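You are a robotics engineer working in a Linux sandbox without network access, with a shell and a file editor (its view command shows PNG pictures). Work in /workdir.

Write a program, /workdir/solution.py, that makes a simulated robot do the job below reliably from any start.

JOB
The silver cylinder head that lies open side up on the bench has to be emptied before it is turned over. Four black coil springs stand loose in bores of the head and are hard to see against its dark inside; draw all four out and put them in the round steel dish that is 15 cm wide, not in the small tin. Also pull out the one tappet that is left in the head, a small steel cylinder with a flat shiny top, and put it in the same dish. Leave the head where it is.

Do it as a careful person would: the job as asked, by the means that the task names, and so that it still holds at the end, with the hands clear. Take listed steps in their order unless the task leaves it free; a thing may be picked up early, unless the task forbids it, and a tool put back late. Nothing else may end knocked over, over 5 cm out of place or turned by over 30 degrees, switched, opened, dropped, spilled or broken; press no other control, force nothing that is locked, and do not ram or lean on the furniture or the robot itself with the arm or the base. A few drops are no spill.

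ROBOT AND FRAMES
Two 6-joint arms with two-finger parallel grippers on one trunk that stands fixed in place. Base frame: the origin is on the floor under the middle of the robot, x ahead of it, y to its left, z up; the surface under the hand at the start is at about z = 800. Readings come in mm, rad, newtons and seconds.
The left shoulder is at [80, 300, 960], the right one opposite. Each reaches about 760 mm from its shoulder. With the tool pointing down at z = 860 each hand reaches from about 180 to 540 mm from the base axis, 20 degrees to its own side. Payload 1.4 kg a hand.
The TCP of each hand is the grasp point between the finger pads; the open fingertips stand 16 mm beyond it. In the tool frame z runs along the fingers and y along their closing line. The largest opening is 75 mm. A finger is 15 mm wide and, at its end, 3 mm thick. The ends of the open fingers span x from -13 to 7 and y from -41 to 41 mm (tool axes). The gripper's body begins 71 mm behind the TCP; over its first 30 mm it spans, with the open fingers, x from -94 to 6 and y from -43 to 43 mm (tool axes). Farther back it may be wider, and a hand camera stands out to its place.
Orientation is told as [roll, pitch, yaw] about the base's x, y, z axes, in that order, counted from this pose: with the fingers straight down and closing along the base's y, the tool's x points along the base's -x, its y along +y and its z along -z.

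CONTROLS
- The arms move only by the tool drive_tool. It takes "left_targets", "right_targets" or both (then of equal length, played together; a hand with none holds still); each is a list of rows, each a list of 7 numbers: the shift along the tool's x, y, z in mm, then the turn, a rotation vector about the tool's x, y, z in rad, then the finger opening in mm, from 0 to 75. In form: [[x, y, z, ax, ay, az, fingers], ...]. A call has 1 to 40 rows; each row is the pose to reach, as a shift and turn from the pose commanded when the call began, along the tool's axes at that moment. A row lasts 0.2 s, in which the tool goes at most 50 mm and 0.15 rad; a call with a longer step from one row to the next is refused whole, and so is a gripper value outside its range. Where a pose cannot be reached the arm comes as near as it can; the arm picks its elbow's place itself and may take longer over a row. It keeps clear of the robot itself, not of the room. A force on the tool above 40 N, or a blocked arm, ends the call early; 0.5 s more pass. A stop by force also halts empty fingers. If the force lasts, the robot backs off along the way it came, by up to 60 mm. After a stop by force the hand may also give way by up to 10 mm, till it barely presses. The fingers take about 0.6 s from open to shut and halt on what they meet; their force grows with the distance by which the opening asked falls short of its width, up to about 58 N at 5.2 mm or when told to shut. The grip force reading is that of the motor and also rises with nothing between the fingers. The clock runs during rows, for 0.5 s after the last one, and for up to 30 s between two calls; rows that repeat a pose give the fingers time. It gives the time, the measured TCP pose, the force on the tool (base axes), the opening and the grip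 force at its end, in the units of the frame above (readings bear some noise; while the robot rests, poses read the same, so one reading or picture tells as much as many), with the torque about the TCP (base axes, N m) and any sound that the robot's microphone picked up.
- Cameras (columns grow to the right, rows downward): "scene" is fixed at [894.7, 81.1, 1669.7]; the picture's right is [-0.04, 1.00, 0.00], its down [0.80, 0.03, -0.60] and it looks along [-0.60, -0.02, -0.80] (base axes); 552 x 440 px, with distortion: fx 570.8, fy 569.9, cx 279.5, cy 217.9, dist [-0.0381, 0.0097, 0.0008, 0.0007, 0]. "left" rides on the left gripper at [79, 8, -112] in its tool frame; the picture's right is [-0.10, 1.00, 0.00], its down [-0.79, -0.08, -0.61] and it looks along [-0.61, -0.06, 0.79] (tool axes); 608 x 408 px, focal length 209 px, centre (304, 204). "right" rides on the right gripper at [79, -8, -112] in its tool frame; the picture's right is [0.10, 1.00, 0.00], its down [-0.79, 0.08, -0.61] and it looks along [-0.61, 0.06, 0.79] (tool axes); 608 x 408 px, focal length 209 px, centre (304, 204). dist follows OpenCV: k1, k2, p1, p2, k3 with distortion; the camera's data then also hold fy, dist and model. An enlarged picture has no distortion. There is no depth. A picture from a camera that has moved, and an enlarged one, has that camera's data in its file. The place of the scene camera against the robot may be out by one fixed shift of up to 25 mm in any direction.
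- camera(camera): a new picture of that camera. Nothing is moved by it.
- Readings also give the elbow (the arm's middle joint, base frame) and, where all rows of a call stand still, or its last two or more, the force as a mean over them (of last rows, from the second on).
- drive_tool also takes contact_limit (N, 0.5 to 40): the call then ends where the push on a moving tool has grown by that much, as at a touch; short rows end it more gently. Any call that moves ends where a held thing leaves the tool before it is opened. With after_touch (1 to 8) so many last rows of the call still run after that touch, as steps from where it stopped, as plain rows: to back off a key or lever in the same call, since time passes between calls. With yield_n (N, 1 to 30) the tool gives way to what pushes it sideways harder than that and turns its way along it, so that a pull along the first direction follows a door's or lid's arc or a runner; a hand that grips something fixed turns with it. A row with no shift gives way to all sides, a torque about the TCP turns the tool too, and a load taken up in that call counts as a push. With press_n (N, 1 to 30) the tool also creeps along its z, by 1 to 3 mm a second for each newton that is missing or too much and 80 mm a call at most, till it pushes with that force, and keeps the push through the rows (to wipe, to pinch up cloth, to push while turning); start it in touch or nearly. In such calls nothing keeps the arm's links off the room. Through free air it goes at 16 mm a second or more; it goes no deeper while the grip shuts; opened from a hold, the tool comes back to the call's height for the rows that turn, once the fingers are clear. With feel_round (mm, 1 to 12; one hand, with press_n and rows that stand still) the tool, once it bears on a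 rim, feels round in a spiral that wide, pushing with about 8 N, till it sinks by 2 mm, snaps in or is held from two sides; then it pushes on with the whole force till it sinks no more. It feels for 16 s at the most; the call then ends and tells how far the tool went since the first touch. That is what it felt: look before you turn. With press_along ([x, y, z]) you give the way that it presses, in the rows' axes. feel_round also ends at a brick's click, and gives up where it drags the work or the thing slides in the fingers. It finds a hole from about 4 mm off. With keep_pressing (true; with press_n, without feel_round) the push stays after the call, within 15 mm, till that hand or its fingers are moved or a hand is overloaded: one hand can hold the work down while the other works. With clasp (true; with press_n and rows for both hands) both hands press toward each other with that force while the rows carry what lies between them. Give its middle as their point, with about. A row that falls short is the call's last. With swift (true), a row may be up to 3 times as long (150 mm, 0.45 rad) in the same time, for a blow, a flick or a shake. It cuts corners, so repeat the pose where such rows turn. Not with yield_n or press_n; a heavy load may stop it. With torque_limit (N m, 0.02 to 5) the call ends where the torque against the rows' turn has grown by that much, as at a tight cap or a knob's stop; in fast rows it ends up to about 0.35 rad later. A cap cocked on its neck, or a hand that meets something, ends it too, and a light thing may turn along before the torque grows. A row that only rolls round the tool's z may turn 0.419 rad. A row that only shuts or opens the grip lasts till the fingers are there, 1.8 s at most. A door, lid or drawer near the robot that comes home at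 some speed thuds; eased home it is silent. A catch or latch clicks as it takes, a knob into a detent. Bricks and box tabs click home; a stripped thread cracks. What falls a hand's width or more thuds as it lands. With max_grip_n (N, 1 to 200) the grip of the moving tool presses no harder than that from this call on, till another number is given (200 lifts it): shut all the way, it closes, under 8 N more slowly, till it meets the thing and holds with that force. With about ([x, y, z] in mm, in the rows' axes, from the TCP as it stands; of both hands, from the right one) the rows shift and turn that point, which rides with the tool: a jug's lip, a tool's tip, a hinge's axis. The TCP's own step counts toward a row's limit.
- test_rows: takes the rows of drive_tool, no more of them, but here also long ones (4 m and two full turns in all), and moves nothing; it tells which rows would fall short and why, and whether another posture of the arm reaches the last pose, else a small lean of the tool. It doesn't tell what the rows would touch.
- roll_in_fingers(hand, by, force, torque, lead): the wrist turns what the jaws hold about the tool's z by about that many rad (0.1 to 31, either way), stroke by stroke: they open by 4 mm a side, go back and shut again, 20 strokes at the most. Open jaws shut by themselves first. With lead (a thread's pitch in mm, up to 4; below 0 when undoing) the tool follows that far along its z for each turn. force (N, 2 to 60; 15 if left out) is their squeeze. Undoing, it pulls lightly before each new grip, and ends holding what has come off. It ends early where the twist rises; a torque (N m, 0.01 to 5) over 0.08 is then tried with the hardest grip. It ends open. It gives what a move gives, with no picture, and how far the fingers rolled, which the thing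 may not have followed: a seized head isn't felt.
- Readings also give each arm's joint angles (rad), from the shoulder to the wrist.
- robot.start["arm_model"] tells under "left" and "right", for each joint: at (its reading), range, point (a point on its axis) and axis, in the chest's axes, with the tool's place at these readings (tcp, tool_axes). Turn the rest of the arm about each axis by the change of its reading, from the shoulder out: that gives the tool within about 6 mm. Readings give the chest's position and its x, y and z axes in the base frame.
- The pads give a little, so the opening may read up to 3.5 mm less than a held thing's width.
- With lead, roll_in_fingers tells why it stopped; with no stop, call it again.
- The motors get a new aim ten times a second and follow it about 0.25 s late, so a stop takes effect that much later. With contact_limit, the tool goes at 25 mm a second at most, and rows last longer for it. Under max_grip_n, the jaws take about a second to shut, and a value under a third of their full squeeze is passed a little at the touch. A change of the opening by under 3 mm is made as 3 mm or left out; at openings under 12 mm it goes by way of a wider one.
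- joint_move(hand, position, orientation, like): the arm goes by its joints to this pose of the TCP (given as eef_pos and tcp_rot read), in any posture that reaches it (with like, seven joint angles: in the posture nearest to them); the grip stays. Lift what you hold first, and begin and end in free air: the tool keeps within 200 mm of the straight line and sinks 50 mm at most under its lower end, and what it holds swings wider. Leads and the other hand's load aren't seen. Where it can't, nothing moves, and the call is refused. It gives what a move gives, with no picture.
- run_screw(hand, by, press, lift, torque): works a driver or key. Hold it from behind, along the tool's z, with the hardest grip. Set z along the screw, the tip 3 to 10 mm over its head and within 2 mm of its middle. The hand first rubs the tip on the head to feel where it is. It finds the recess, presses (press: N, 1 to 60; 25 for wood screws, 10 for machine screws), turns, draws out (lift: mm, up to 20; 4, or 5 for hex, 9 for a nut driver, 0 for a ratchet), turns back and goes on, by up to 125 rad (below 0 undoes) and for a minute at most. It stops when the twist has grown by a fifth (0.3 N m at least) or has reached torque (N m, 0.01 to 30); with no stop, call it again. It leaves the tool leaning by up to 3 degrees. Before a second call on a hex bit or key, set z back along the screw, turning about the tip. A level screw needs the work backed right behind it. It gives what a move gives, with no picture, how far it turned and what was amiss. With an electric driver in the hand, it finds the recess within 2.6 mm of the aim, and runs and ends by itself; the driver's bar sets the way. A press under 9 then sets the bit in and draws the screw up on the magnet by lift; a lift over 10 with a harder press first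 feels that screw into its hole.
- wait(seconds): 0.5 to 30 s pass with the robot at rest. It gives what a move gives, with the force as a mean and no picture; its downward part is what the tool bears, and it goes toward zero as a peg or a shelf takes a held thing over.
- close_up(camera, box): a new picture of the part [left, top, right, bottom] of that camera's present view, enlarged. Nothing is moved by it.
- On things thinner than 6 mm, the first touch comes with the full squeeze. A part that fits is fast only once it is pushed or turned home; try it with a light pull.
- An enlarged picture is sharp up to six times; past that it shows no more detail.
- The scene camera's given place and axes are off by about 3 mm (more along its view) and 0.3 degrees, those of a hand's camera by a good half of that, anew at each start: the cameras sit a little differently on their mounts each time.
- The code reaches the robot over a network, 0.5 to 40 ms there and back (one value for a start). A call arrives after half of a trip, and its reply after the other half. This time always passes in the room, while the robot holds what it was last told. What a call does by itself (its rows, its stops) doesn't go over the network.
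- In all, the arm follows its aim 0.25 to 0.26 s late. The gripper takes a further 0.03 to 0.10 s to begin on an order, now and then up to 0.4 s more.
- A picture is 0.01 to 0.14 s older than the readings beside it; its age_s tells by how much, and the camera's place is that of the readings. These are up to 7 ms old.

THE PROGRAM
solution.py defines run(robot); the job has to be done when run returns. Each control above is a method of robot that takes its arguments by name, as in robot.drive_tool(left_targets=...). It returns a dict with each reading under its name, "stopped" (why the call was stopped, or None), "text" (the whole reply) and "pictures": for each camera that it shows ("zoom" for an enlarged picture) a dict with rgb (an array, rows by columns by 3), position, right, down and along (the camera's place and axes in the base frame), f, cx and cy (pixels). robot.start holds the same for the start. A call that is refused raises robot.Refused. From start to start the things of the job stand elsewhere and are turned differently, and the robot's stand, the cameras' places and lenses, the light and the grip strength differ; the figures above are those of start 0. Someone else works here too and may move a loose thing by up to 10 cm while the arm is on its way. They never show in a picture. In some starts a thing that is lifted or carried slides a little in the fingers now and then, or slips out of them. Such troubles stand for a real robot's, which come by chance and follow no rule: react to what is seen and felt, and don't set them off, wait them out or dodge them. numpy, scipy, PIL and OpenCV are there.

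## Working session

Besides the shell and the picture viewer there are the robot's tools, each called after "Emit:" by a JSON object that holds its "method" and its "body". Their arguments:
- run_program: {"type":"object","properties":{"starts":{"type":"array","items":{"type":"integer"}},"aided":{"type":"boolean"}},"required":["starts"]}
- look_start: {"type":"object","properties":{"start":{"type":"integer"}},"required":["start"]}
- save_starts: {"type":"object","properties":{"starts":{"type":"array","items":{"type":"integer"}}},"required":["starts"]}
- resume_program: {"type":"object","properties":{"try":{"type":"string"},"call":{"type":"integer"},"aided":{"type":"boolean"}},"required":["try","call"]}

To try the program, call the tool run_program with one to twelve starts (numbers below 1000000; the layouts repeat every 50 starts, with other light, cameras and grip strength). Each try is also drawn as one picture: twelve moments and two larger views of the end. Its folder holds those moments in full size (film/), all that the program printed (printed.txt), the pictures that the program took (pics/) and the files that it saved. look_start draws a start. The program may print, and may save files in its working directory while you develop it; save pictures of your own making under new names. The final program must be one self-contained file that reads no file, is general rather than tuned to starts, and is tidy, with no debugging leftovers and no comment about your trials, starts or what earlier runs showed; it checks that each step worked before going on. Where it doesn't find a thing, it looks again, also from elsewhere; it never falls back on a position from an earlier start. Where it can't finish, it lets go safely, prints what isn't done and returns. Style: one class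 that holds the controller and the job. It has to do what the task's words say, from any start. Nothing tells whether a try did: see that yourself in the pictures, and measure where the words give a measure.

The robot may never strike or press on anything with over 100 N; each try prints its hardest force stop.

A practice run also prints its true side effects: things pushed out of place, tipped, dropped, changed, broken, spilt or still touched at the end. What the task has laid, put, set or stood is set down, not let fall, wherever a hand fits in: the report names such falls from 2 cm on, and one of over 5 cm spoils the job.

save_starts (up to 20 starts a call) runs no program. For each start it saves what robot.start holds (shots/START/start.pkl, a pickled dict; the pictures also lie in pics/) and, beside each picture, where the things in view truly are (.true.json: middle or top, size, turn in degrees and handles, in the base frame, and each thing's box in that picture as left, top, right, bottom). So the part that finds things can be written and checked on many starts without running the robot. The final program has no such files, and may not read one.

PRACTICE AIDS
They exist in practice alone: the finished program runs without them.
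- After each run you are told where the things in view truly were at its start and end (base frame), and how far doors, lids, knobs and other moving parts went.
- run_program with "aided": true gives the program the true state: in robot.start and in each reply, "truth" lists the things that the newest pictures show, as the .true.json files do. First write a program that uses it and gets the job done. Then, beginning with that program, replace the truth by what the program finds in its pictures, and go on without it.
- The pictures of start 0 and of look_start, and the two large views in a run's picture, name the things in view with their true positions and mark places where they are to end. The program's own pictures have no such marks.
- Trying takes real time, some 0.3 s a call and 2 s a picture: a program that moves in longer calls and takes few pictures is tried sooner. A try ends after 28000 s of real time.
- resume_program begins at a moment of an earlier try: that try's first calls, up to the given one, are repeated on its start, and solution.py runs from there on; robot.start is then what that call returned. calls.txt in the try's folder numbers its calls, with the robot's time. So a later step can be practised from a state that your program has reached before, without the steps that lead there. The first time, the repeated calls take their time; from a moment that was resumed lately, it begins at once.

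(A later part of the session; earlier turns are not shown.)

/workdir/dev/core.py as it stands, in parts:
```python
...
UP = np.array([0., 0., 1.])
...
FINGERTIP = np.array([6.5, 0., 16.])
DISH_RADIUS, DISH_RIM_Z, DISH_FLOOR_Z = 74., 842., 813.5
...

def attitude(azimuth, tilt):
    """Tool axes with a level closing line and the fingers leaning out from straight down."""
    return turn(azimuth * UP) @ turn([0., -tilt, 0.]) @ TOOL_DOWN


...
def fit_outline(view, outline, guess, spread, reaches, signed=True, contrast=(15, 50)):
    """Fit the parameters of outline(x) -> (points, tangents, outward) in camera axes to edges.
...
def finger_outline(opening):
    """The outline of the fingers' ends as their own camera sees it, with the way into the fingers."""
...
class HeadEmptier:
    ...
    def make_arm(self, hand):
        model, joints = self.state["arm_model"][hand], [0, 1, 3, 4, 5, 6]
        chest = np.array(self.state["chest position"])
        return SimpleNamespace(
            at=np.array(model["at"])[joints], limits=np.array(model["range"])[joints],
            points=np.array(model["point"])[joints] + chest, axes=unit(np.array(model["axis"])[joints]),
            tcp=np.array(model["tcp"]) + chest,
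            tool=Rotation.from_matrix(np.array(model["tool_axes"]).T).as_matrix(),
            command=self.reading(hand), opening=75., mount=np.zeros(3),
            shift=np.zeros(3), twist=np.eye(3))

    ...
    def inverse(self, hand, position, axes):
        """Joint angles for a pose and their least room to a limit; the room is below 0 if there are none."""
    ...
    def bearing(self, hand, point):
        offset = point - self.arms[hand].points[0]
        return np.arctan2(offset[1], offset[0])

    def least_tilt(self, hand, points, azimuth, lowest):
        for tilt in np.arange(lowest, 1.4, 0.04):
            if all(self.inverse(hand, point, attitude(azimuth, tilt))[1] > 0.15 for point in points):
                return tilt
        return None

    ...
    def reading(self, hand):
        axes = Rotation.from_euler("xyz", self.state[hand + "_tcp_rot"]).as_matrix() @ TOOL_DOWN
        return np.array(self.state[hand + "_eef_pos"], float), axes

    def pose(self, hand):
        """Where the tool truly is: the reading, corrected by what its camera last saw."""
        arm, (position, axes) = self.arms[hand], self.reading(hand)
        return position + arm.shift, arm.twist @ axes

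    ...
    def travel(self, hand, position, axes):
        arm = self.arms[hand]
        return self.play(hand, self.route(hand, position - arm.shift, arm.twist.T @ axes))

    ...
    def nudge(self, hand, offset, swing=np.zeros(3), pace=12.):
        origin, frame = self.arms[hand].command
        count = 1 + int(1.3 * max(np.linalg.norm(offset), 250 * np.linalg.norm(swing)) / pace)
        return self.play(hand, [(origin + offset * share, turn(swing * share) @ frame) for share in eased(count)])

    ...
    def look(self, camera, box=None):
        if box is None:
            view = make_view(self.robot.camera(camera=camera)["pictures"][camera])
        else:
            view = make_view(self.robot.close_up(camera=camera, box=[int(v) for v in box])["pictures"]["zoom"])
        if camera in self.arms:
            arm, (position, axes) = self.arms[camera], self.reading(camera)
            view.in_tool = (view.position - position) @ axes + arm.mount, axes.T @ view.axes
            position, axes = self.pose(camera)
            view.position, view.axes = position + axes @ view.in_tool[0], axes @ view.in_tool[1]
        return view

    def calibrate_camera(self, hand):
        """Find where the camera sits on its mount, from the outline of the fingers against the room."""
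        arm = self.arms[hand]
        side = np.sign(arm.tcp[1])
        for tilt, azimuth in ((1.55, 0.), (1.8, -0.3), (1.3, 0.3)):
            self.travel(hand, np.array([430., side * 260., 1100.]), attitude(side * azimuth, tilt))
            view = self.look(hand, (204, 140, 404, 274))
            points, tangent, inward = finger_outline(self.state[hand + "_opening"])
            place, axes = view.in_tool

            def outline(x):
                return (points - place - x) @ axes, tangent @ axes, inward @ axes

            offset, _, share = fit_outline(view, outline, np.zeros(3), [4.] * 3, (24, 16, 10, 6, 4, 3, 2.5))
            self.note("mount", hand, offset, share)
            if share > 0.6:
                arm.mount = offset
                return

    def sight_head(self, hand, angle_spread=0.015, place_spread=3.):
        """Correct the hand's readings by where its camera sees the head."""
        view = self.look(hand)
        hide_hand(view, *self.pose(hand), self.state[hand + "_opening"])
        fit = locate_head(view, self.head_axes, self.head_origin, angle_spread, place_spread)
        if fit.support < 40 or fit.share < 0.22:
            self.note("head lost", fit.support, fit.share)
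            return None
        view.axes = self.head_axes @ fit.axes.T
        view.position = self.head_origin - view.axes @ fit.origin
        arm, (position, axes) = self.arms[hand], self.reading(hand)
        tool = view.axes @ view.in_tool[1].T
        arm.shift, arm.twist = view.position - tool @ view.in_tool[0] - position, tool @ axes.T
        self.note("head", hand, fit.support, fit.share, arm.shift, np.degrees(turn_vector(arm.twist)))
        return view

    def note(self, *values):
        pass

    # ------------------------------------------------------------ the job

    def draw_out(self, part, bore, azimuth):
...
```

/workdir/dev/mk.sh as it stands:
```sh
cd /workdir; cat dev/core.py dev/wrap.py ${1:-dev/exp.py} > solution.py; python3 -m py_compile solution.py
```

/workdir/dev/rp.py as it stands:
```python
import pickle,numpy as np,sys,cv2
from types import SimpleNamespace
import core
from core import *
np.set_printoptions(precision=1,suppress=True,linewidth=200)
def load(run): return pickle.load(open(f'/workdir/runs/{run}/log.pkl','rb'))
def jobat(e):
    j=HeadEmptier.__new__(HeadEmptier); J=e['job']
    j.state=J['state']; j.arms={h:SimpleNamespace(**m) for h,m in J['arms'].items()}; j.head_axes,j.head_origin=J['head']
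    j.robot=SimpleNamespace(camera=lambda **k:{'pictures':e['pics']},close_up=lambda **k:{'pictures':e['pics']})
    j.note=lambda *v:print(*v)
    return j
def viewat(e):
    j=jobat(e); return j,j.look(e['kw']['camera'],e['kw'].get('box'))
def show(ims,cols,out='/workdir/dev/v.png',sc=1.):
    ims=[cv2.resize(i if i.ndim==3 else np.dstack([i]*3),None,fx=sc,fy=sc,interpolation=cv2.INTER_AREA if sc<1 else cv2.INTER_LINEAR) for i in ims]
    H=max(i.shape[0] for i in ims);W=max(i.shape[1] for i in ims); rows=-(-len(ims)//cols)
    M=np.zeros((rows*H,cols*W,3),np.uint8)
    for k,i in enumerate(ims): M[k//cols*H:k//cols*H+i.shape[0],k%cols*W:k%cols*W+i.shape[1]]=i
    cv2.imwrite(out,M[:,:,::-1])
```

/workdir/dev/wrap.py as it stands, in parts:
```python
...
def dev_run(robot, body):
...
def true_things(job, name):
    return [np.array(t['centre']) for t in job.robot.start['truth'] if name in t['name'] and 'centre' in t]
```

```bash
cd /workdir; cat runs/012_start2/notes.txt | head -150; cat shots/0/pics/000_scene.true.json
```

```text
3 t=8.3 mount right [-2.7  1.3  4.2] 0.61
6 t=16.7 mount left [ 0.4  0.7 -3.2] 0.67
8 t=23.5 head right 276.54 0.58 [-0.78 -1.92 -1.34] [-0.52  1.3  -1.16]
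9 t=23.5 grasp [ 530.2 -106.6  941.2] [17.2 25.8]
11 t=26.3 head right 210.67 0.58 [-0.1 -3.7 -2.6] [-0.72  1.33 -0.95]
14 t=29.3 head right 161.76 0.52 [ 0.6 -4.1 -2.9] [-0.75  1.45 -0.93]
14 t=29.3 hover [ 2.6  0.6 31.2] 19.00
16 t=30.4 head right 148.07 0.50 [ 1.  -4.2 -3.4] [-0.78  1.46 -0.94]
16 t=30.4 hover [-0.4 -0.3 21.9] 19.00
17 t=31.6 down [-0.1 -0.3 20. ] [7.1 3.6 1.5]
18 t=32.8 down [ 0.2  0.7 10.6] [4.1 1.9 0.7]
19 t=33.7 down [-0.98 -0.86  1.2 ] [6.2 1.9 3.5]
20 t=34.4 down [-1.15  0.05  1.3 ] [ 3.   1.8 -0.2]
21 t=35.6 grip 23.00 57.50 [-0.51 -0.31  1.5 ]
22 t=37.9 lifted 23.00 [-0.2  0.3 64.1] [-10.6  -4.   -6.6]
27 t=53.4 offer [-21.1   3.7   4.6] [-0.47  0.01 -0.88] [-31.8 -15.3  17.7]
29 t=55.2 offer [-0.92  1.44 -1.18] [-0.46 -0.   -0.89] [-11.4 -12.2  13.2]
31 t=56.7 offer [-1.   -0.6   0.16] [-0.46  0.   -0.89] [-4.5 -1.8 -0.7]
33 t=57.5 offer [ 0.1  2.  -0.8] [-0.45  0.   -0.89] [-0.5  5.8 -6.6]
35 t=58.6 offer [ 0.04 -0.54  0.21] [-0.44  0.   -0.9 ] [ 2.2  3.4 -3.2]
37 t=59.4 offer [ 0.53 -1.11 -0.22] [-0.46  0.   -0.89] [ 2.5  0.6 -0.9]
38 t=60.8 take 23.00 22.70 [ 1.4 -0.8  2. ]
41 t=64.2 taken 23.00
46 t=76.7 lower [ 2.9 -0.9 31.1] [-0.5 -0.6  1.6] 22.70
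47 t=78.3 lower [0.1 1.4 7.1] [ 0.5 -0.8  1.5] 22.70
48 t=79.2 lower [0.74 0.94 0.58] [ 0.9 -1.1  1.8] 22.70
52 t=84.4 spot [560.5 208.6 813.5]
54 t=90.6 head right 277.41 0.59 [-0.6 -1.8 -2.3] [-0.41  1.46 -1.09]
55 t=90.6 grasp [ 530.2 -159.1  941.2] [16.7 25.8]
57 t=93.2 head right 244.76 0.58 [-0.1 -2.8 -2.3] [-0.49  1.45 -1.1 ]
60 t=96.3 head right 181.15 0.50 [ 0.5 -3.  -2.7] [-0.46  1.41 -1.04]
60 t=96.3 hover [ 0.6  0.4 26.9] 19.00
62 t=97.7 head right 177.75 0.49 [ 0.5 -3.  -2.5] [-0.47  1.39 -1.06]
62 t=97.7 hover [ 0.5  0.4 26.9] 19.00
63 t=99.2 down [-0.8 -0.4 16.4] [5.3 1.3 1.5]
64 t=100.2 down [ 0.1 -0.2  9.6] [3.2 1.  1. ]
65 t=101.1 down [0.8 0.4 4.6] [3.1 0.6 2.2]
66 t=101.8 down [1.36 0.21 1.52] [4.2 1.2 1.7]
67 t=103.0 grip 22.70 58.40 [ 1.66 -0.09  1.42]
68 t=105.3 lifted 22.70 [-1.1 -0.8 59.6] [-4.8 -1.6 -3.3]
73 t=121.2 offer [-22.7   2.1   5. ] [-0.45  0.   -0.89] [-31.1 -18.6  21.1]
75 t=123.1 offer [-1.5  2.2 -1. ] [-0.45  0.   -0.89] [-13.9  -8.7  11.7]
77 t=124.5 offer [-0.35 -0.47 -0.17] [-0.46  0.   -0.89] [-3.1 -3.7  1.3]
79 t=125.4 offer [ 0.14  0.76 -0.55] [-0.46  0.   -0.89] [-0.7  1.9 -4. ]
81 t=126.2 offer [ 0.05 -0.38  0.21] [-0.46  0.   -0.89] [-0.5  1.5 -3.8]
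83 t=127.0 offer [-0.21  0.78 -0.36] [-0.46  0.   -0.89] [ 2.2  2.7 -3.4]
85 t=127.9 offer [ 0.66 -0.51  0.1 ] [-0.46  0.   -0.89] [ 2.6  3.4 -3.5]
87 t=128.8 offer [-0.3  -0.13  0.64] [-0.45  0.   -0.89] [ 3.5  3.1 -0.9]
89 t=131.2 take 23.00 22.70 [-2.  -0.5 -0.7]
92 t=134.5 taken 23.00
97 t=146.8 lower [ 2.2 -0.8 34.6] [-3.8 -0.3  0.6] 23.00
98 t=148.4 lower [ 0.6 -0.9  6.7] [ 2.1 -1.6  1.4] 23.00
99 t=149.3 lower [-0.1  1.   2.1] [-0.1 -0.7  1.5] 23.00
103 t=154.6 spot [535.1 180.7 813.5]
105 t=160.6 head right 268.08 0.58 [-0.7 -1.9 -2.1] [-0.38  1.43 -1.07]
106 t=160.6 grasp [ 530.2 -194.   941.2] [12.7 25.8]
108 t=162.9 head right 252.28 0.54 [-0.74  0.01 -1.92] [-0.35  1.47 -0.82]
111 t=166.1 head right 188.21 0.48 [-0.4   0.02 -1.89] [-0.34  1.41 -0.89]
111 t=166.1 hover [ 1.2 -0.6 38.4] 19.00
113 t=167.8 head right 177.57 0.46 [-0.24 -0.12 -1.89] [-0.34  1.38 -0.84]
113 t=167.8 hover [ 2.  -0.7 28.6] 19.00
114 t=169.1 hover [ 0.5 -0.3 24.8] 19.00
115 t=170.0 down [-1.1 -0.4 16.1] [-1.1  0.4  0.2]
116 t=170.9 down [-0.4 -0.1 10. ] [3.5 1.4 2.2]
117 t=171.9 down [-0.3 -0.6  2.5] [5.4 1.4 1.5]
118 t=172.6 down [-0.67 -0.    0.07] [3.7 0.6 1.1]
119 t=173.8 grip 22.70 58.50 [-0.04 -0.16 -0.93]
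120 t=176.1 lifted 22.70 [-0.9 -1.2 56.5] [-6.1 -1.2 -2.4]
125 t=191.6 offer [-24.8   2.3  -0.4] [-0.49  0.   -0.87] [-37.3 -18.2  20. ]
127 t=193.7 offer [-1.37  1.96 -1.08] [-0.48 -0.   -0.88] [-12.4 -12.4  13.8]
129 t=195.2 offer [-0.91  1.07 -0.42] [-0.47  0.   -0.88] [-5.1  1.9 -2.2]
131 t=196.2 offer [ 0.16 -1.3   0.03] [-0.47  0.   -0.88] [ 0.7  1.5 -3.7]
133 t=197.1 offer [-0.01 -0.35  0.25] [-0.47  0.   -0.88] [ 1.   1.7 -3.6]
135 t=198.1 offer [-0.1  -0.36  0.05] [-0.47  0.   -0.88] [ 1.7  2.5 -3.6]
137 t=199.0 offer [ 0.46  0.77 -0.03] [-0.48  0.   -0.88] [ 1.7  3.9 -3.6]
139 t=199.8 offer [ 0.02 -0.37 -0.13] [-0.48  0.   -0.88] [2.6 2.9 0.2]
141 t=202.0 take 22.00 22.00 [ 1.2 -1.3  1.7]
144 t=205.3 taken 22.00
149 t=217.9 lower [ 1.6 -0.4 29.8] [ 0.3 -0.5  2. ] 22.00
150 t=219.4 lower [0.9 0.1 8.2] [1.  0.2 1.1] 22.00
151 t=220.4 lower [-0.92  0.24  0.3 ] [0.5 0.3 1.3] 22.00
155 t=225.6 spot [546.6 243.7 813.5]
157 t=231.8 head right 274.86 0.59 [-0.7 -1.7 -2. ] [-0.36  1.45 -1.04]
158 t=231.8 grasp [ 530.1 -246.2  941.2] [ 6.5 25.8]
160 t=234.6 head right 268.46 0.53 [-0.84  1.01 -1.12] [-0.1   1.51 -0.75]
163 t=237.9 head right 210.91 0.44 [-0.38  1.16 -1.29] [-0.07  1.54 -0.8 ]
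163 t=237.9 hover [ 0.2  0.6 30.5] 19.00
165 t=239.3 head right 215.83 0.45 [-0.3   1.1  -1.36] [-0.06  1.54 -0.81]
165 t=239.3 hover [ 0.3  0.5 30.4] 19.00
166 t=241.2 down [-1.1 -0.6 15.3] [-2.   1.1 -0.2]
167 t=242.1 down [ 1.  -0.8 12.8] [2.7 1.  1.7]
168 t=243.1 down [0.8 0.5 4.5] [1.  0.  2.3]
169 t=243.8 down [ 0.05 -0.62 -0.89] [ 5.9 -0.4  1.7]
170 t=244.9 grip 21.60 58.10 [ 0.02 -0.92 -1.29]
171 t=247.3 lifted 21.60 [-3.3 -1.1 52.5] [-5.7  0.  -2.7]
176 t=262.4 offer [-25.7   0.2   2.8] [-0.45  0.   -0.89] [-34.5 -19.5  21.4]
178 t=264.5 offer [-3.   2.3 -0.6] [-0.42  0.   -0.91] [-11.6 -10.5  14.3]
180 t=265.9 offer [-0.74  0.8  -0.32] [-0.41 -0.   -0.91] [-5.8 -1.7  2.1]
182 t=266.9 offer [-0.25 -0.4   0.24] [-0.41 -0.   -0.91] [ 0.4   0.06 -1.61]
183 t=268.4 take 22.00 21.60 [ 0.3  0.6 -1.4]
186 t=272.3 taken 22.00
191 t=284.9 lower [ 0.  -0.5 29.6] [0.8 0.3 1.9] 22.00
192 t=286.4 lower [ 0.2 -0.5  8.5] [-4.3  1.2  1.3] 22.00
193 t=287.4 lower [ 1.27 -0.59  0.18] [-0.1 -1.4  1.8] 22.00
197 t=292.6 spot [509.  238.3 813.5]
199 t=298.6 head right 268.20 0.58 [-0.5 -2.  -2.1] [-0.35  1.38 -1.09]
200 t=298.6 grasp [530.8 -73.5 926.7] [54.4 28.1]
202 t=302.7 head right 145.83 0.59 [ 0.7 -5.2 -3.7] [-0.97  1.79 -1.16]
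205 t=305.4 head right 117.60 0.57 [ 1.7 -5.4 -3.2] [-1.27  1.81 -1.09]
205 t=305.4 hover [ 0.6  1.9 45. ] 25.50
207 t=306.7 head right 110.66 0.56 [ 0.8 -4.1 -3.5] [-1.32  1.86 -0.96]
207 t=306.7 hover [-0.4  0.9 36.8] 25.50
208 t=308.2 down [-1.9  1.7 25.8] [7.8 3.4 2. ]
209 t=309.5 down [-0.3  0.9 16.7] [6.5 2.7 5. ]
210 t=310.6 down [-0.1  0.9 15.7] [6.7 2.3 7.7]
211 t=311.8 down [-0.2  1.4 14.4] [ 3.7  0.7 10.7]
212 t=312.9 grip 0.00 44.50 [4.7 2.5 9.2]
213 t=315.3 lifted 0.00 [-0.3 -0.7 44.4] [-5.8 -3.1 -3.2]
{"time_s": 0.0, "things": [{"name": "valve spring", "centre": [533.0, -146.0, 916.0], "size": [22.0, 22.0, 43.0], "yaw": -90.0, "tilt": 0, "foot_top_z": [894.0, 937.0], "box": [103, 312, 126, 336]}, {"name": "spring dish", "top": [497.0, 301.0, 814.0], "size": [94.0, 94.0], "yaw": 178.0}, {"name": "valve spring", "centre": [533.0, -92.0, 916.0], "size": [22.0, 22.0, 43.0], "yaw": -90.0, "tilt": 0, "foot_top_z": [895.0, 938.0], "box": [142, 313, 162, 338]}, {"name": "valve spring", "centre": [533.0, -58.0, 916.0], "size": [22.0, 22.0, 43.0], "yaw": -90.0, "tilt": 0, "foot_top_z": [895.0, 938.0], "box": [166, 314, 186, 338]}, {"name": "valve spring", "centre": [533.0, -6.0, 916.0], "size": [22.0, 22.0, 43.0], "yaw": -90.0, "tilt": 0, "foot_top_z": [895.0, 938.0], "box": [203, 314, 223, 340]}, {"name": "number one tappet", "centre": [532.0, 29.0, 907.0], "size": [28.0, 28.0, 24.0], "yaw": -90.0, "tilt": 0, "foot_top_z": [895.0, 919.0], "box": [227, 319, 248, 340]}, {"name": "spring dish", "centre": [497.0, 301.0, 821.0], "size": [150.0, 146.0, 42.0], "yaw": 178.0, "tilt": 0, "foot_top_z": [800.0, 842.0], "box": [369, 295, 466, 381]}, {"name": "twin-cam cylinder head", "centre": [538.0, -120.0, 880.0], "size": [501.0, 306.0, 162.0], "yaw": -90.0, "tilt": 0, "foot_top_z":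 [799.0, 962.0], "box": [-2, 247, 309, 441]}]}
```

View /workdir/start0/pics/000_scene.png

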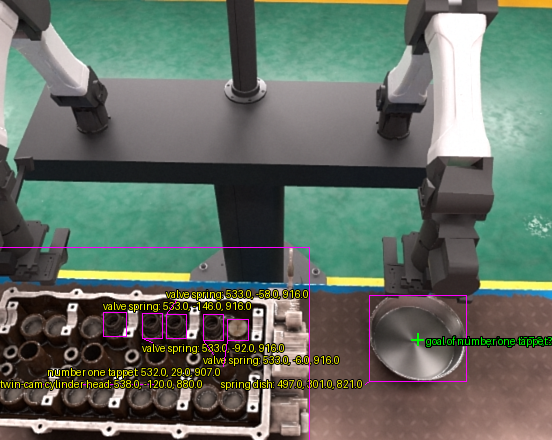

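```bash
cd /workdir/dev; cat clr2.py; cat lib0.py; cat mont.py; ls ../runs/012_start2 ../runs/012_start2/film ../shots/0/pics
```

```text
from rp import *
from scipy.spatial import cKDTree
r=SimpleNamespace(start=pickle.load(open('../shots/0/start.pkl','rb'))); j=HeadEmptier(r)
O=[]
wall=[(-33.2, 6), (-33.2, 21), (-37.8, 38), (-37.8, 49.5), (-33.2, 66), (-33.2, 81.5)]
for y in np.arange(-90,190,1.):
    x=np.interp(y%87.55,[w[1] for w in wall],[w[0] for w in wall])
    O+=[(x-d,y,0) for d in range(0,12)]+[(x,y,-z) for z in range(0,20)]
for y in SADDLES[1:]:
    for x in np.arange(-24.5,24.6,1):
        top=-np.sqrt(max(0,12.5**2-x*x))
        O+=[(x,y+d,top) for d in np.arange(-6.8,6.9,0.97)]+[(x,y+d,z) for d in(-6.8,6.8) for z in np.arange(top,-24,-1)]
for y in(131,43.7,-43.7):
    O+=[(48.4+14.7*np.cos(a),y+14.7*np.sin(a),z) for a in np.arange(0,6.28,.07) for z in range(-24,0)]
T=cKDTree(np.array(O))
def fing(op):
    P=[]
    for z in np.arange(16,-30,-1.):
        xl=np.interp(-z,[-16,-14,-6,6,18,30],[-4.5,-6.5,-15.9,-26.2,-35.8,-45.5]); th=np.interp(-z,[-16,-4,8,20,28],[3,5,7,11.5,14.8])
        for x in np.linspace(xl,6.5,12): P+=[(x,s*(op/2+t),z) for s in(1,-1) for t in(0,th)]
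    return np.array(P)
def clearance(az,t,op,back,draw=9.5,k=7,top=-11):
    A=attitude(az,t); g=BORES[k]+(top-draw)*UP-back*np.array([np.cos(az),np.sin(az),0])
    return min(T.query(g+h*UP+(fing(op)-FINGERTIP)@A.T)[0].min() for h in(0,5,10,15))
for t in(.45,.6,.7,.8,.9,1.): print(t,[round(clearance(az,t,35,2),1) for az in(.95,1.05,1.15,1.25,1.35,1.45)])
for hx in(483,533,583):
  for hy in(-120,-170,-270):
    g=np.array([hx,hy+149,909.5]); print(hx,hy,[np.round(j.least_tilt('right',[g+15*UP,g+62*UP],az,0.45) or 0,2).item() for az in(.95,1.05,1.15,1.25,1.35,1.45)])
print('springs')
for k in(4,5,6):
  for t in(.45,.8): print(k,t,[round(clearance(az,t,31,1.5,14,k,8),1) for az in(0,.15,.3,.5)])
import numpy as np, cv2, pickle
from scipy.spatial.transform import Rotation as Rot
R0=np.diag([-1.,1.,-1.])
def rpy2R(r): return Rot.from_euler('xyz',r).as_matrix()@R0
def R2rpy(R): return Rot.from_matrix(R@R0).as_euler('xyz')
def att(az,tilt,roll=0.):
    return Rot.from_euler('z',az).as_matrix()@Rot.from_euler('y',-tilt).as_matrix()@R0@Rot.from_euler('z',roll).as_matrix()
def proj(p,X):
    d=np.asarray(X,float)-p['position']
    return np.array([p['cx']+p['f']*(d@p['right'])/(d@p['along']),p['cy']+p['f']*(d@p['down'])/(d@p['along'])])
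class Bot:
    def __init__(s,robot):
        s.r=robot; s.last=robot.start; s.log=[]
        s.cmd={h:s.pose(h) for h in('left','right')}
        s.open={h:75. for h in('left','right')}
    def pose(s,h): return np.array(s.last[h+'_eef_pos'],float),rpy2R(s.last[h+'_tcp_rot'])
    def go(s,h,p,R=None,o=None,step=35.,hold=1,**kw):
        p0,R_0=s.cmd[h]
        if R is None: R=R_0
        if o is not None: s.open[h]=o
        d=R_0.T@(np.array(p,float)-p0); w=Rot.from_matrix(R_0.T@R).as_rotvec()
        n=int(max(1,np.ceil(np.linalg.norm(d)/step),np.ceil(np.linalg.norm(w)/0.12)))
        rows=[[*(d*k/n),*(w*k/n),s.open[h]] for k in range(1,n+1)]
        rows+=[rows[-1]]*hold
        s.last=s.r.drive_tool(**{h+'_targets':[[float(v) for v in r] for r in rows]},**kw)
        s.cmd[h]=(np.array(p,float),R)
        s.rec('go',h,s.last)
        if s.last['stopped']: print('STOP',s.last['stopped'])
        return s.last
    def rec(s,tag,h,r):
        s.log.append(dict(tag=tag,h=h,cmd=dict(s.cmd),state={k:v for k,v in s.last.items() if k not in('pictures',)},pics=r.get('pictures'),truth=r.get('truth'),text=r.get('text')))
    def cam(s,c):
        r=s.r.camera(camera=c); s.rec('cam',c,r); return r['pictures'][c]
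    def zoom(s,c,box):
        r=s.r.close_up(camera=c,box=[int(v) for v in box]); s.rec('zoom',c,r); return r['pictures']['zoom']
    def save(s): pickle.dump(s.log,open('log.pkl','wb'))
def truth(robot,name):
    T=robot.start['truth']
    return [np.array(t['centre']) for t in T if name in t['name'] and 'centre' in t]
class Arm:
    def __init__(s,start,h):
        m=start['arm_model'][h]; k=[0,1,3,4,5,6]; s.k=k
        s.at=np.array(m['at'])[k]; s.rng=np.array(m['range'])[k]; c=np.array(start['chest position'])
        s.pt=np.array(m['point'])[k]+c; s.ax=np.array(m['axis'])[k]; s.ax/=np.linalg.norm(s.ax,axis=1)[:,None]
        s.tcp=np.array(m['tcp'])+c; s.R=Rot.from_matrix(np.array(m['tool_axes']).T).as_matrix()
    def fk(s,q):
        R=np.eye(3);t=np.zeros(3);A=[];P=[]
        for a,p,d in zip(s.ax,s.pt,q-s.at):
            A.append(R@a);P.append(R@p+t)
            Q=cv2.Rodrigues(a*d)[0]; t=t+R@(p-Q@p); R=R@Q
        p=R@s.tcp+t; A=np.array(A)
        return p,R@s.R,np.vstack([np.cross(A,p-np.array(P)).T,A.T])
    def ik(s,p,R,q=None):
        q=s.at.copy() if q is None else q.copy()
        W=np.array([1,1,1,200,200,200.])
        for _ in range(60):
            a,B,J=s.fk(q); e=np.r_[p-a,Rot.from_matrix(R@B.T).as_rotvec()]*W
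            if np.linalg.norm(e)<0.1: return q
            J=J*W[:,None]; d=np.linalg.solve(J.T@J+25*np.eye(6),J.T@e); q=q+d*min(1,0.4/np.abs(d).max())
            q[2]=max(q[2],0.3)
        return None
    def margin(s,p,R):
        q=s.ik(np.array(p,float),R)
        if q is None: return -1
        return min((q-s.rng[:,0]).min(),(s.rng[:,1]-q).min(),q[2]-0.55)
    def radial(s,p): return np.arctan2(p[1]-s.pt[0][1],p[0]-s.pt[0][0])
    def tilt(s,pts,az,lo=0.3):
        for t in np.arange(lo,1.5,0.04):
            if all(s.margin(p,att(az,t))>0.08 for p in pts): return t
import sys,cv2,numpy as np
# usage: mont.py out cols scale files...
out,cols,sc=sys.argv[1],int(sys.argv[2]),float(sys.argv[3])
fs=sys.argv[4:]
ims=[cv2.imread(f) for f in fs]
ims=[cv2.resize(i,None,fx=sc,fy=sc,interpolation=cv2.INTER_AREA if sc<1 else cv2.INTER_CUBIC) for i in ims]
H=max(i.shape[0] for i in ims);W=max(i.shape[1] for i in ims)
rows=(len(ims)+cols-1)//cols
M=np.zeros((rows*H,cols*W,3),np.uint8)
for k,(i,f) in enumerate(zip(ims,fs)):
    cv2.putText(i,f.split('/')[-1][:-4],(3,13),0,0.45,(0,255,255),1)
    M[k//cols*H:k//cols*H+i.shape[0],k%cols*W:k%cols*W+i.shape[1]]=i
cv2.imwrite(out,M)
../runs/012_start2:
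calls.txt
film
film.png
log.pkl
notes.txt
pics
printed.txt
solution.py

../runs/012_start2/film:
00_0s.png
01_24s.png
02_45s.png
03_72s.png
04_91s.png
05_111s.png
06_134s.png
07_161s.png
08_192s.png
09_238s.png
10_280s.png
11_315s.png

../shots/0/pics:
000_left.json
000_left.png
000_left.true.json
000_right.json
000_right.png
000_right.true.json
000_scene.json
000_scene.png
000_scene.true.json
```

```bash
cd /workdir; python3 dev/mont.py dev/m0.png 5 0.65 $(for i in $(seq 0 14); do echo shots/$i/pics/000_scene.png; done); python3 dev/mont.py dev/m1.png 5 0.65 $(for i in $(seq 15 29); do echo shots/$i/pics/000_scene.png; done); python3 dev/mont.py dev/m2.png 5 0.6 $(for i in $(seq 0 14); do echo shots/$i/pics/000_left.png; done)
```

```text
(no output)
```

View /workdir/dev/m0.png

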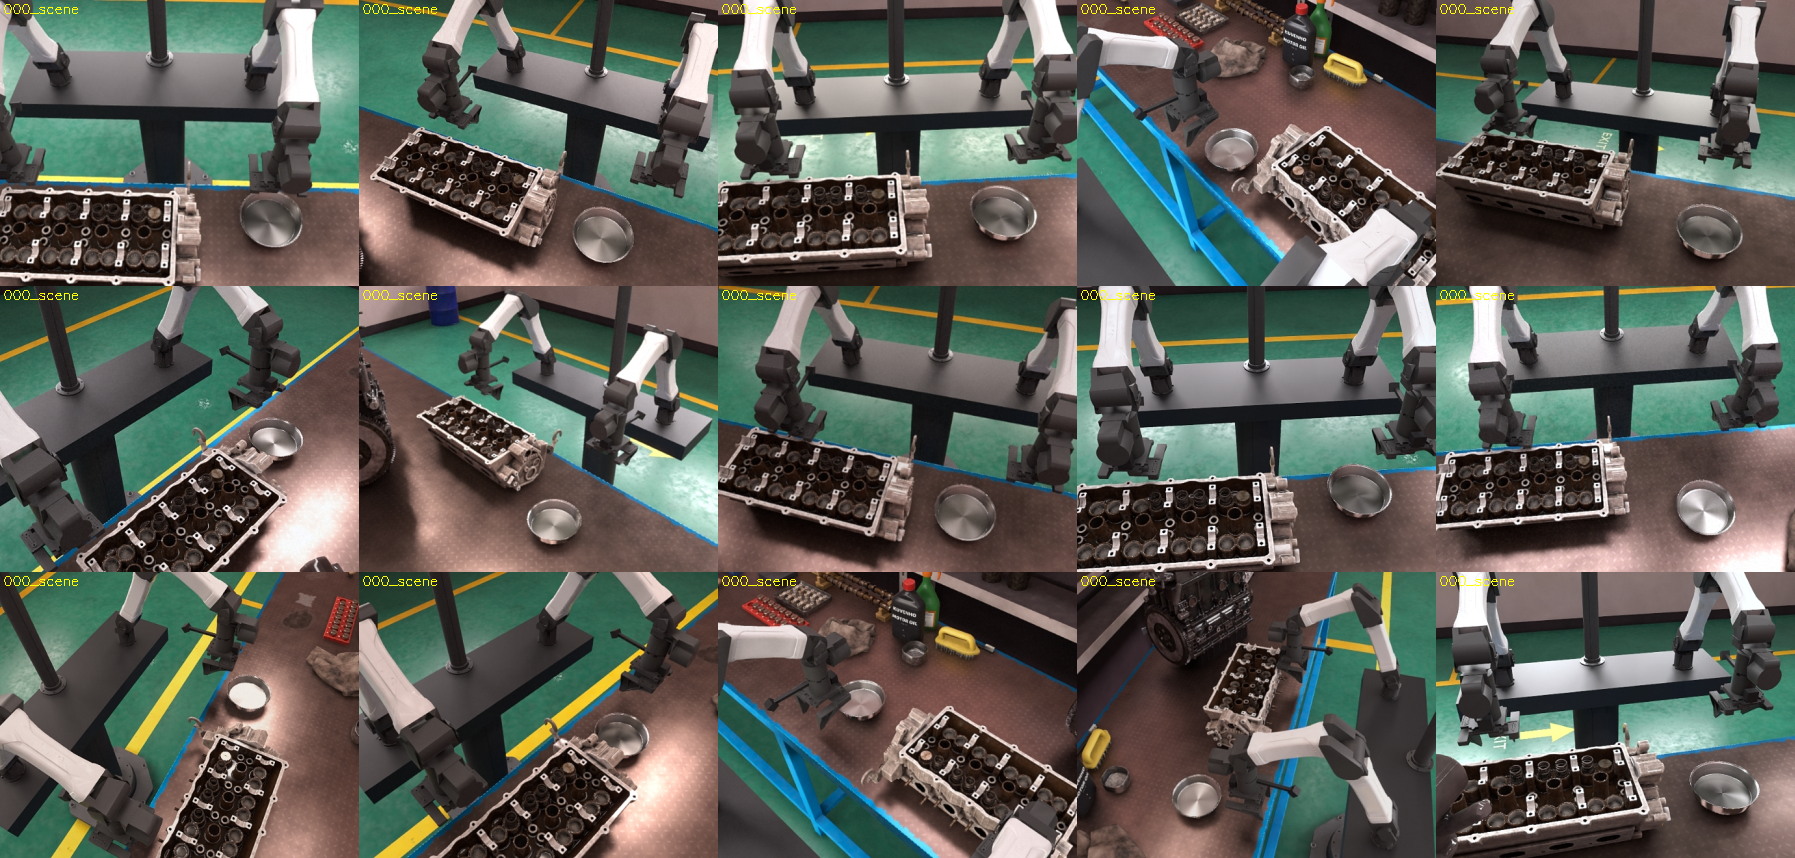

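View /workdir/dev/m1.png

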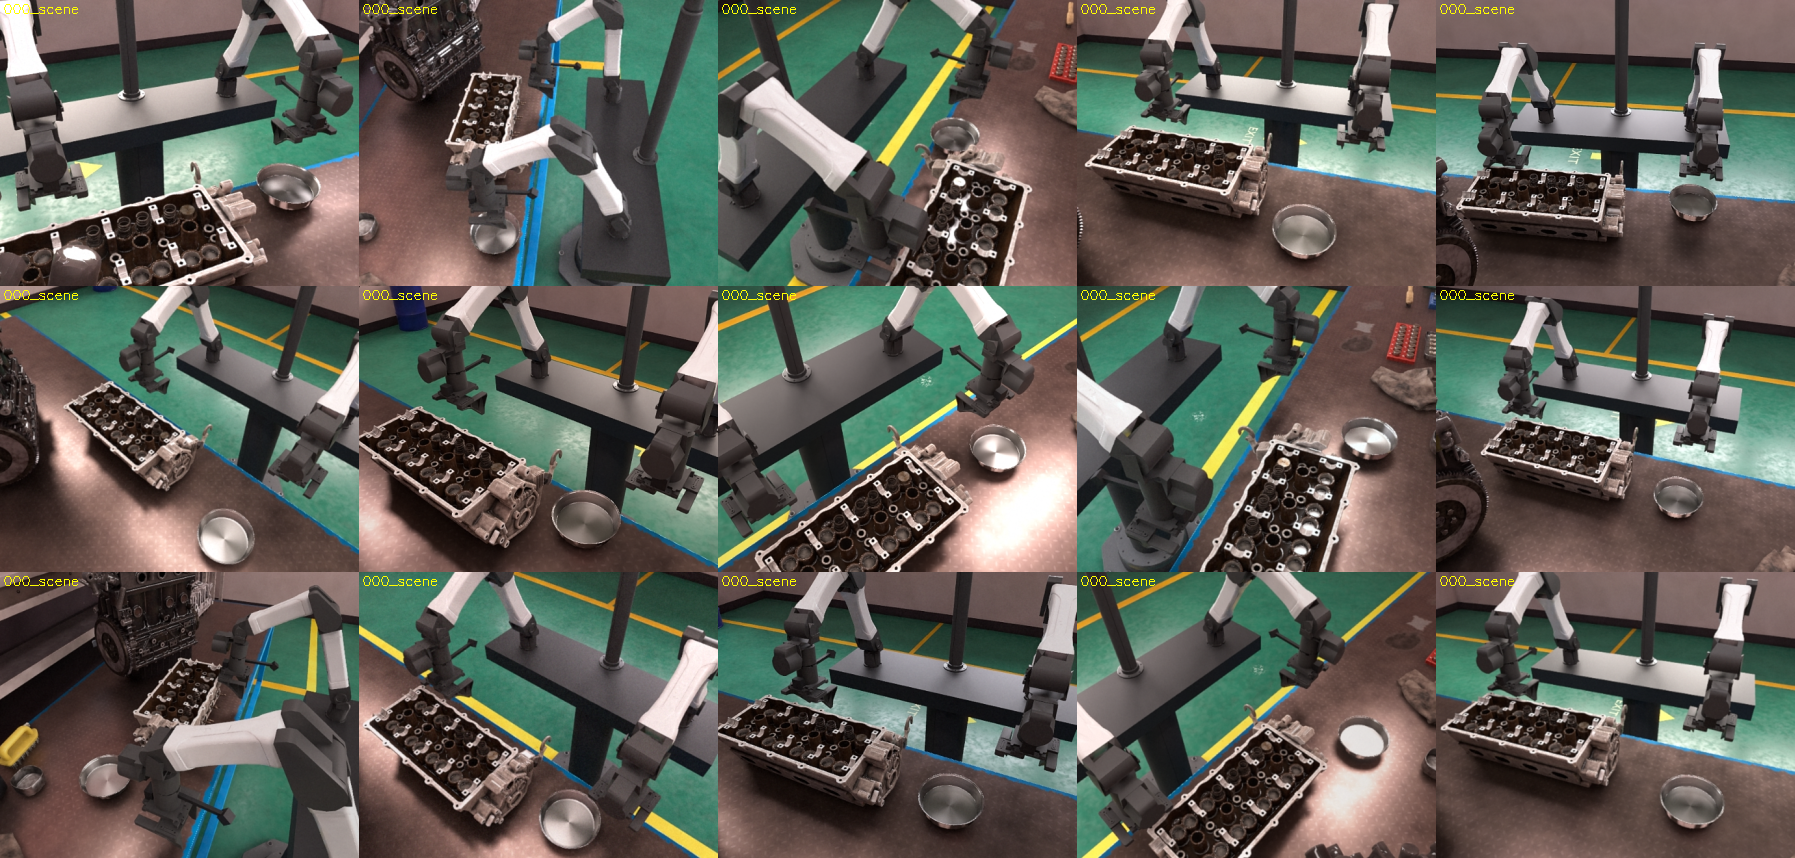

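View /workdir/dev/m2.png

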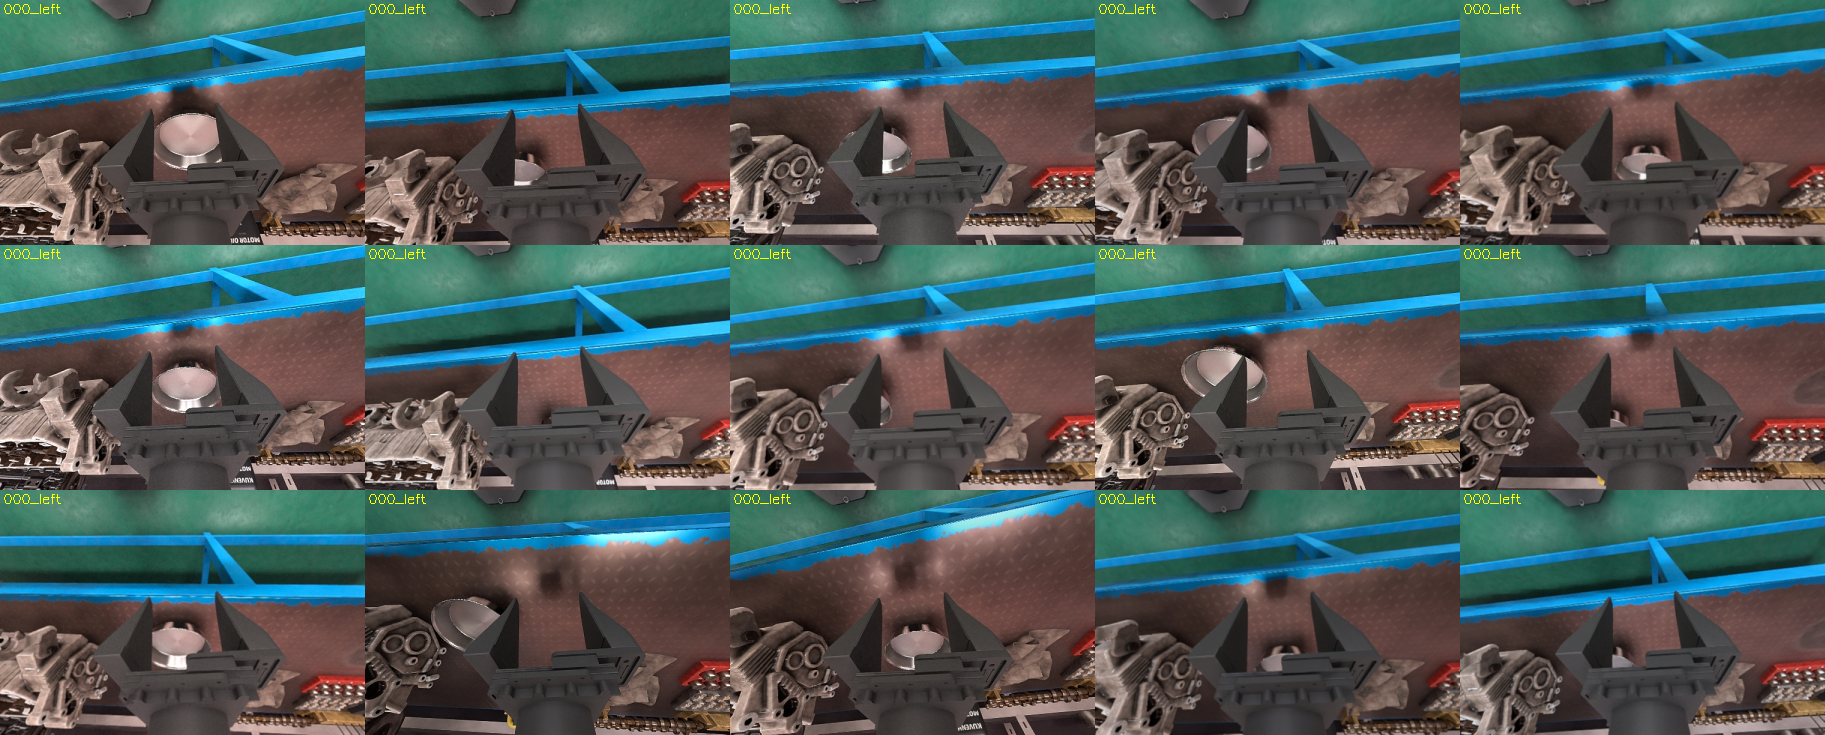

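```bash
cd /workdir/dev; cat > lay.py <<'E'
from rp import *
import json
for s in range(30):
    T=[]
    for c in('scene','left','right'): T+=json.load(open(f'../shots/{s}/pics/000_{c}.true.json'))['things']
    g=lambda n:next((t['centre'] for t in T if n in t['name'] and 'centre' in t),None)
    d=g('dish'); h=g('head')
    print(s,h[:2],d[:2],round(np.hypot(d[0]-80,d[1]-300)),end=' | ' if s%3<2 else '\n')
r=SimpleNamespace(start=pickle.load(open('../shots/0/start.pkl','rb'))); j=HeadEmptier(r)
print(j.arms['left'].points[0],j.arms['left'].limits)
print('least tilt, radial x z')
for z in(880,920,960,1000,1040,1080,1120,1160):
    print(z,[np.round(j.least_tilt('left',[np.array([80+R,300,z])],0,0.0) or 0,2).item() for R in(200,250,300,350,400,450,500,550,600,650,700,730)])
E
python3 lay.py
```

```text
0 [538.0, -120.0] [497.0, 301.0] 417 | 1 [588.0, -170.0] [597.0, 214.0] 524 | 2 [538.0, -220.0] [531.0, 214.0] 459
3 [538.0, -170.0] [497.0, 199.0] 429 | 4 [538.0, -170.0] [601.0, 281.0] 521 | 5 [538.0, -120.0] [523.0, 295.0] 443
6 [588.0, -120.0] [702.0, 303.0] 622 | 7 [538.0, -220.0] [536.0, 162.0] 476 | 8 [538.0, -220.0] [473.0, 205.0] 404
9 [538.0, -270.0] [652.0, 179.0] 585 | 10 [588.0, -170.0] [553.0, 284.0] 473 | 11 [488.0, -220.0] [485.0, 157.0] 430
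12 [488.0, -170.0] [561.0, 285.0] 481 | 13 [538.0, -170.0] [615.0, 299.0] 535 | 14 [588.0, -220.0] [613.0, 190.0] 544
15 [588.0, -220.0] [513.0, 223.0] 440 | 16 [488.0, -120.0] [427.0, 333.0] 349 | 17 [538.0, -220.0] [451.0, 164.0] 395
18 [588.0, -170.0] [705.0, 200.0] 633 | 19 [538.0, -170.0] [469.0, 282.0] 389 | 20 [588.0, -220.0] [671.0, 249.0] 593
21 [588.0, -170.0] [520.0, 177.0] 457 | 22 [488.0, -170.0] [538.0, 267.0] 459 | 23 [588.0, -220.0] [741.0, 183.0] 671
24 [538.0, -120.0] [580.0, 288.0] 500 | 25 [538.0, -170.0] [685.0, 211.0] 612 | 26 [538.0, -170.0] [514.0, 210.0] 443
27 [538.0, -220.0] [556.0, 171.0] 493 | 28 [538.0, -120.0] [687.0, 289.0] 607 | 29 [538.0, -170.0] [617.0, 292.0] 537
[ 60.1 299.9 919.4] [[-2.6  3. ]
 [-1.5  2.1]
 [ 0.   3.1]
 [-1.5  1.5]
 [ 0.   3.1]
 [-2.1  2.1]]
least tilt, radial x z
880 [0, 0, 0, 0, 0, 0.08, 0.28, 0.48, 0.68, 0.88, 1.16, 1.36]
920 [0, 0, 0, 0, 0.04, 0.16, 0.36, 0.56, 0.72, 0.92, 1.2, 0]
960 [0, 0, 0, 0.04, 0.12, 0.24, 0.44, 0.6, 0.8, 1.0, 1.24, 0]
1000 [0.04, 0.04, 0.08, 0.16, 0.24, 0.32, 0.52, 0.68, 0.88, 1.08, 1.28, 0]
1040 [0.24, 0.2, 0.24, 0.28, 0.36, 0.44, 0.6, 0.76, 0.96, 1.12, 1.36, 0]
1080 [0.4, 0.36, 0.36, 0.4, 0.44, 0.56, 0.72, 0.88, 1.04, 1.24, 0, 0]
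1120 [0.56, 0.52, 0.52, 0.52, 0.56, 0.68, 0.84, 0.96, 1.12, 1.32, 0, 0]
1160 [0.72, 0.64, 0.64, 0.64, 0.68, 0.8, 0.96, 1.08, 1.24, 0, 0, 0]
```

```bash
cd /workdir/dev; python3 - <<'E'
s=open('core.py').read()
s=s.replace('''            command=self.reading(hand), opening=75., mount=np.zeros(3),
''','''            command=self.reading(hand), opening=75., camera=None,
''')
s=s.replace('''            arm, (position, axes) = self.arms[camera], self.reading(camera)
            view.in_tool = (view.position - position) @ axes + arm.mount, axes.T @ view.axes
            position, axes = self.pose(camera)
''','''            arm, (position, axes) = self.arms[camera], self.reading(camera)
            view.in_tool = arm.camera or ((view.position - position) @ axes, axes.T @ view.axes)
            position, axes = self.pose(camera)
''')
a=s.index('    def calibrate_camera'); b=s.index('    def sight_head')
s=s[:a]+'''    def calibrate_camera(self, hand):
        """Find where the camera sits on its mount, from the outline of the fingers against the room."""
        best, found = 0., None
        for tilt, azimuth in ((1.65, 0.3), (1.85, 0.), (1.4, 0.15)):
            self.travel(hand, np.array([430., np.sign(self.arms[hand].tcp[1]) * 260., 1100.]), attitude(azimuth, tilt))
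            view = self.look(hand, (204, 140, 404, 274))
            points, tangent, inward = finger_outline(self.state[hand + "_opening"])
            place, axes = view.in_tool

            def outline(x):
                return (points - place - x) @ axes, tangent @ axes, inward @ axes

            offset, _, share = fit_outline(view, outline, np.zeros(3), [4.] * 3, (24, 16, 10, 6, 4, 3, 2.5))
            self.note("mount", hand, offset, share)
            if share >= best:
                best, found = share, (place + offset, axes)
            if share > 0.5:
                break
        self.arms[hand].camera = found

    def aim_camera(self, hand, target, height, azimuth=None):
        """Bring the hand's camera to a height over target where the fingers do not hide it."""
        azimuth = self.bearing(hand, target) if azimuth is None else azimuth
        for tilt in np.arange(0.3, 1.3, 0.05):
            axes = attitude(azimuth, tilt)
            position = (target + height * (UP - np.tan(tilt + 0.24) * heading(azimuth))
                        - axes @ self.arms[hand].camera[0])
            if self.inverse(hand, position, axes)[1] > 0.15:
                self.note("aim", hand, position, tilt)
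                return self.travel(hand, position, axes)
        return False

    def look_closely(self, hand, points):
        """An enlarged picture that takes in the points, as far as the camera sees them."""
        place, axes = self.arms[hand].camera
        position, tool = self.pose(hand)
        lens = self.robot.start["pictures"][hand]
        size = np.array(np.shape(lens["rgb"])[1::-1])
        in_camera = ((points - position) @ tool - place) @ axes
        at = in_camera[:, :2] / np.maximum(in_camera[:, 2:], 1.) * lens["f"] + [lens["cx"], lens["cy"]]
        span = size * np.clip((np.ptp(at, axis=0) / size).max(), 0.2, 1)
        corner = np.clip((at.min(0) + at.max(0) - span) / 2, 0, size - span)
        return self.look(hand, np.r_[corner, corner + span])

'''+s[b:]
s=s.replace('''def attitude(azimuth''','''def heading(azimuth):
    return np.stack([np.cos(azimuth), np.sin(azimuth), 0 * azimuth], -1)


def attitude(azimuth''',1)
open('core.py','w').write(s)
E
cat > exp2.py <<'E'
def body(j):
    j.head_origin=true_things(j,'tappet')[0]+[0.7,-148.7,23]; j.head_axes=np.eye(3)
    dish=true_things(j,'dish')[0]; dish[2]=DISH_RIM_Z
    j.note('truth',j.head_origin,dish)
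    for h in('right','left'):
        j.nudge(h,np.array([-20,0,90.]),pace=25.); j.calibrate_camera(h)
    j.look('scene'); j.look('scene',(0,0,552,440))
    j.aim_camera('right',np.array([560.,-180,930]),260,0.1); j.look('right')
    for y in(-88,88):
        j.aim_camera('right',j.head_origin+[48,y,-10],190,0.5*j.bearing('right',j.head_origin+[48,y,0]))
        j.sight_head('right',0.05,10.)
        j.look_closely('right',j.head_origin+np.array([[a,y+b,c] for a in(-30,125) for b in(-95,95) for c in(-35,10)]))
    j.arms['left'].opening=22.
    for p in([520,240],[680,240]):
        j.aim_camera('left',np.array([*p,842.]),320); j.look('left')
    j.aim_camera('left',dish,215); j.look('left')
    j.look_closely('left',dish+110*heading(np.arange(12)*np.pi/6))
    az=j.bearing('left',dish); goal=dish+[0,0,-7]+10*heading(az)
    t=j.least_tilt('left',[goal+15*UP,goal+70*UP],az,0.7); A=attitude(az,t)
    j.travel('left',goal+75*UP-A@FINGERTIP,A); j.look('left')
def run(robot): dev_run(robot,body)
E
bash mk.sh dev/exp2.py
```

```text
(no output)
```

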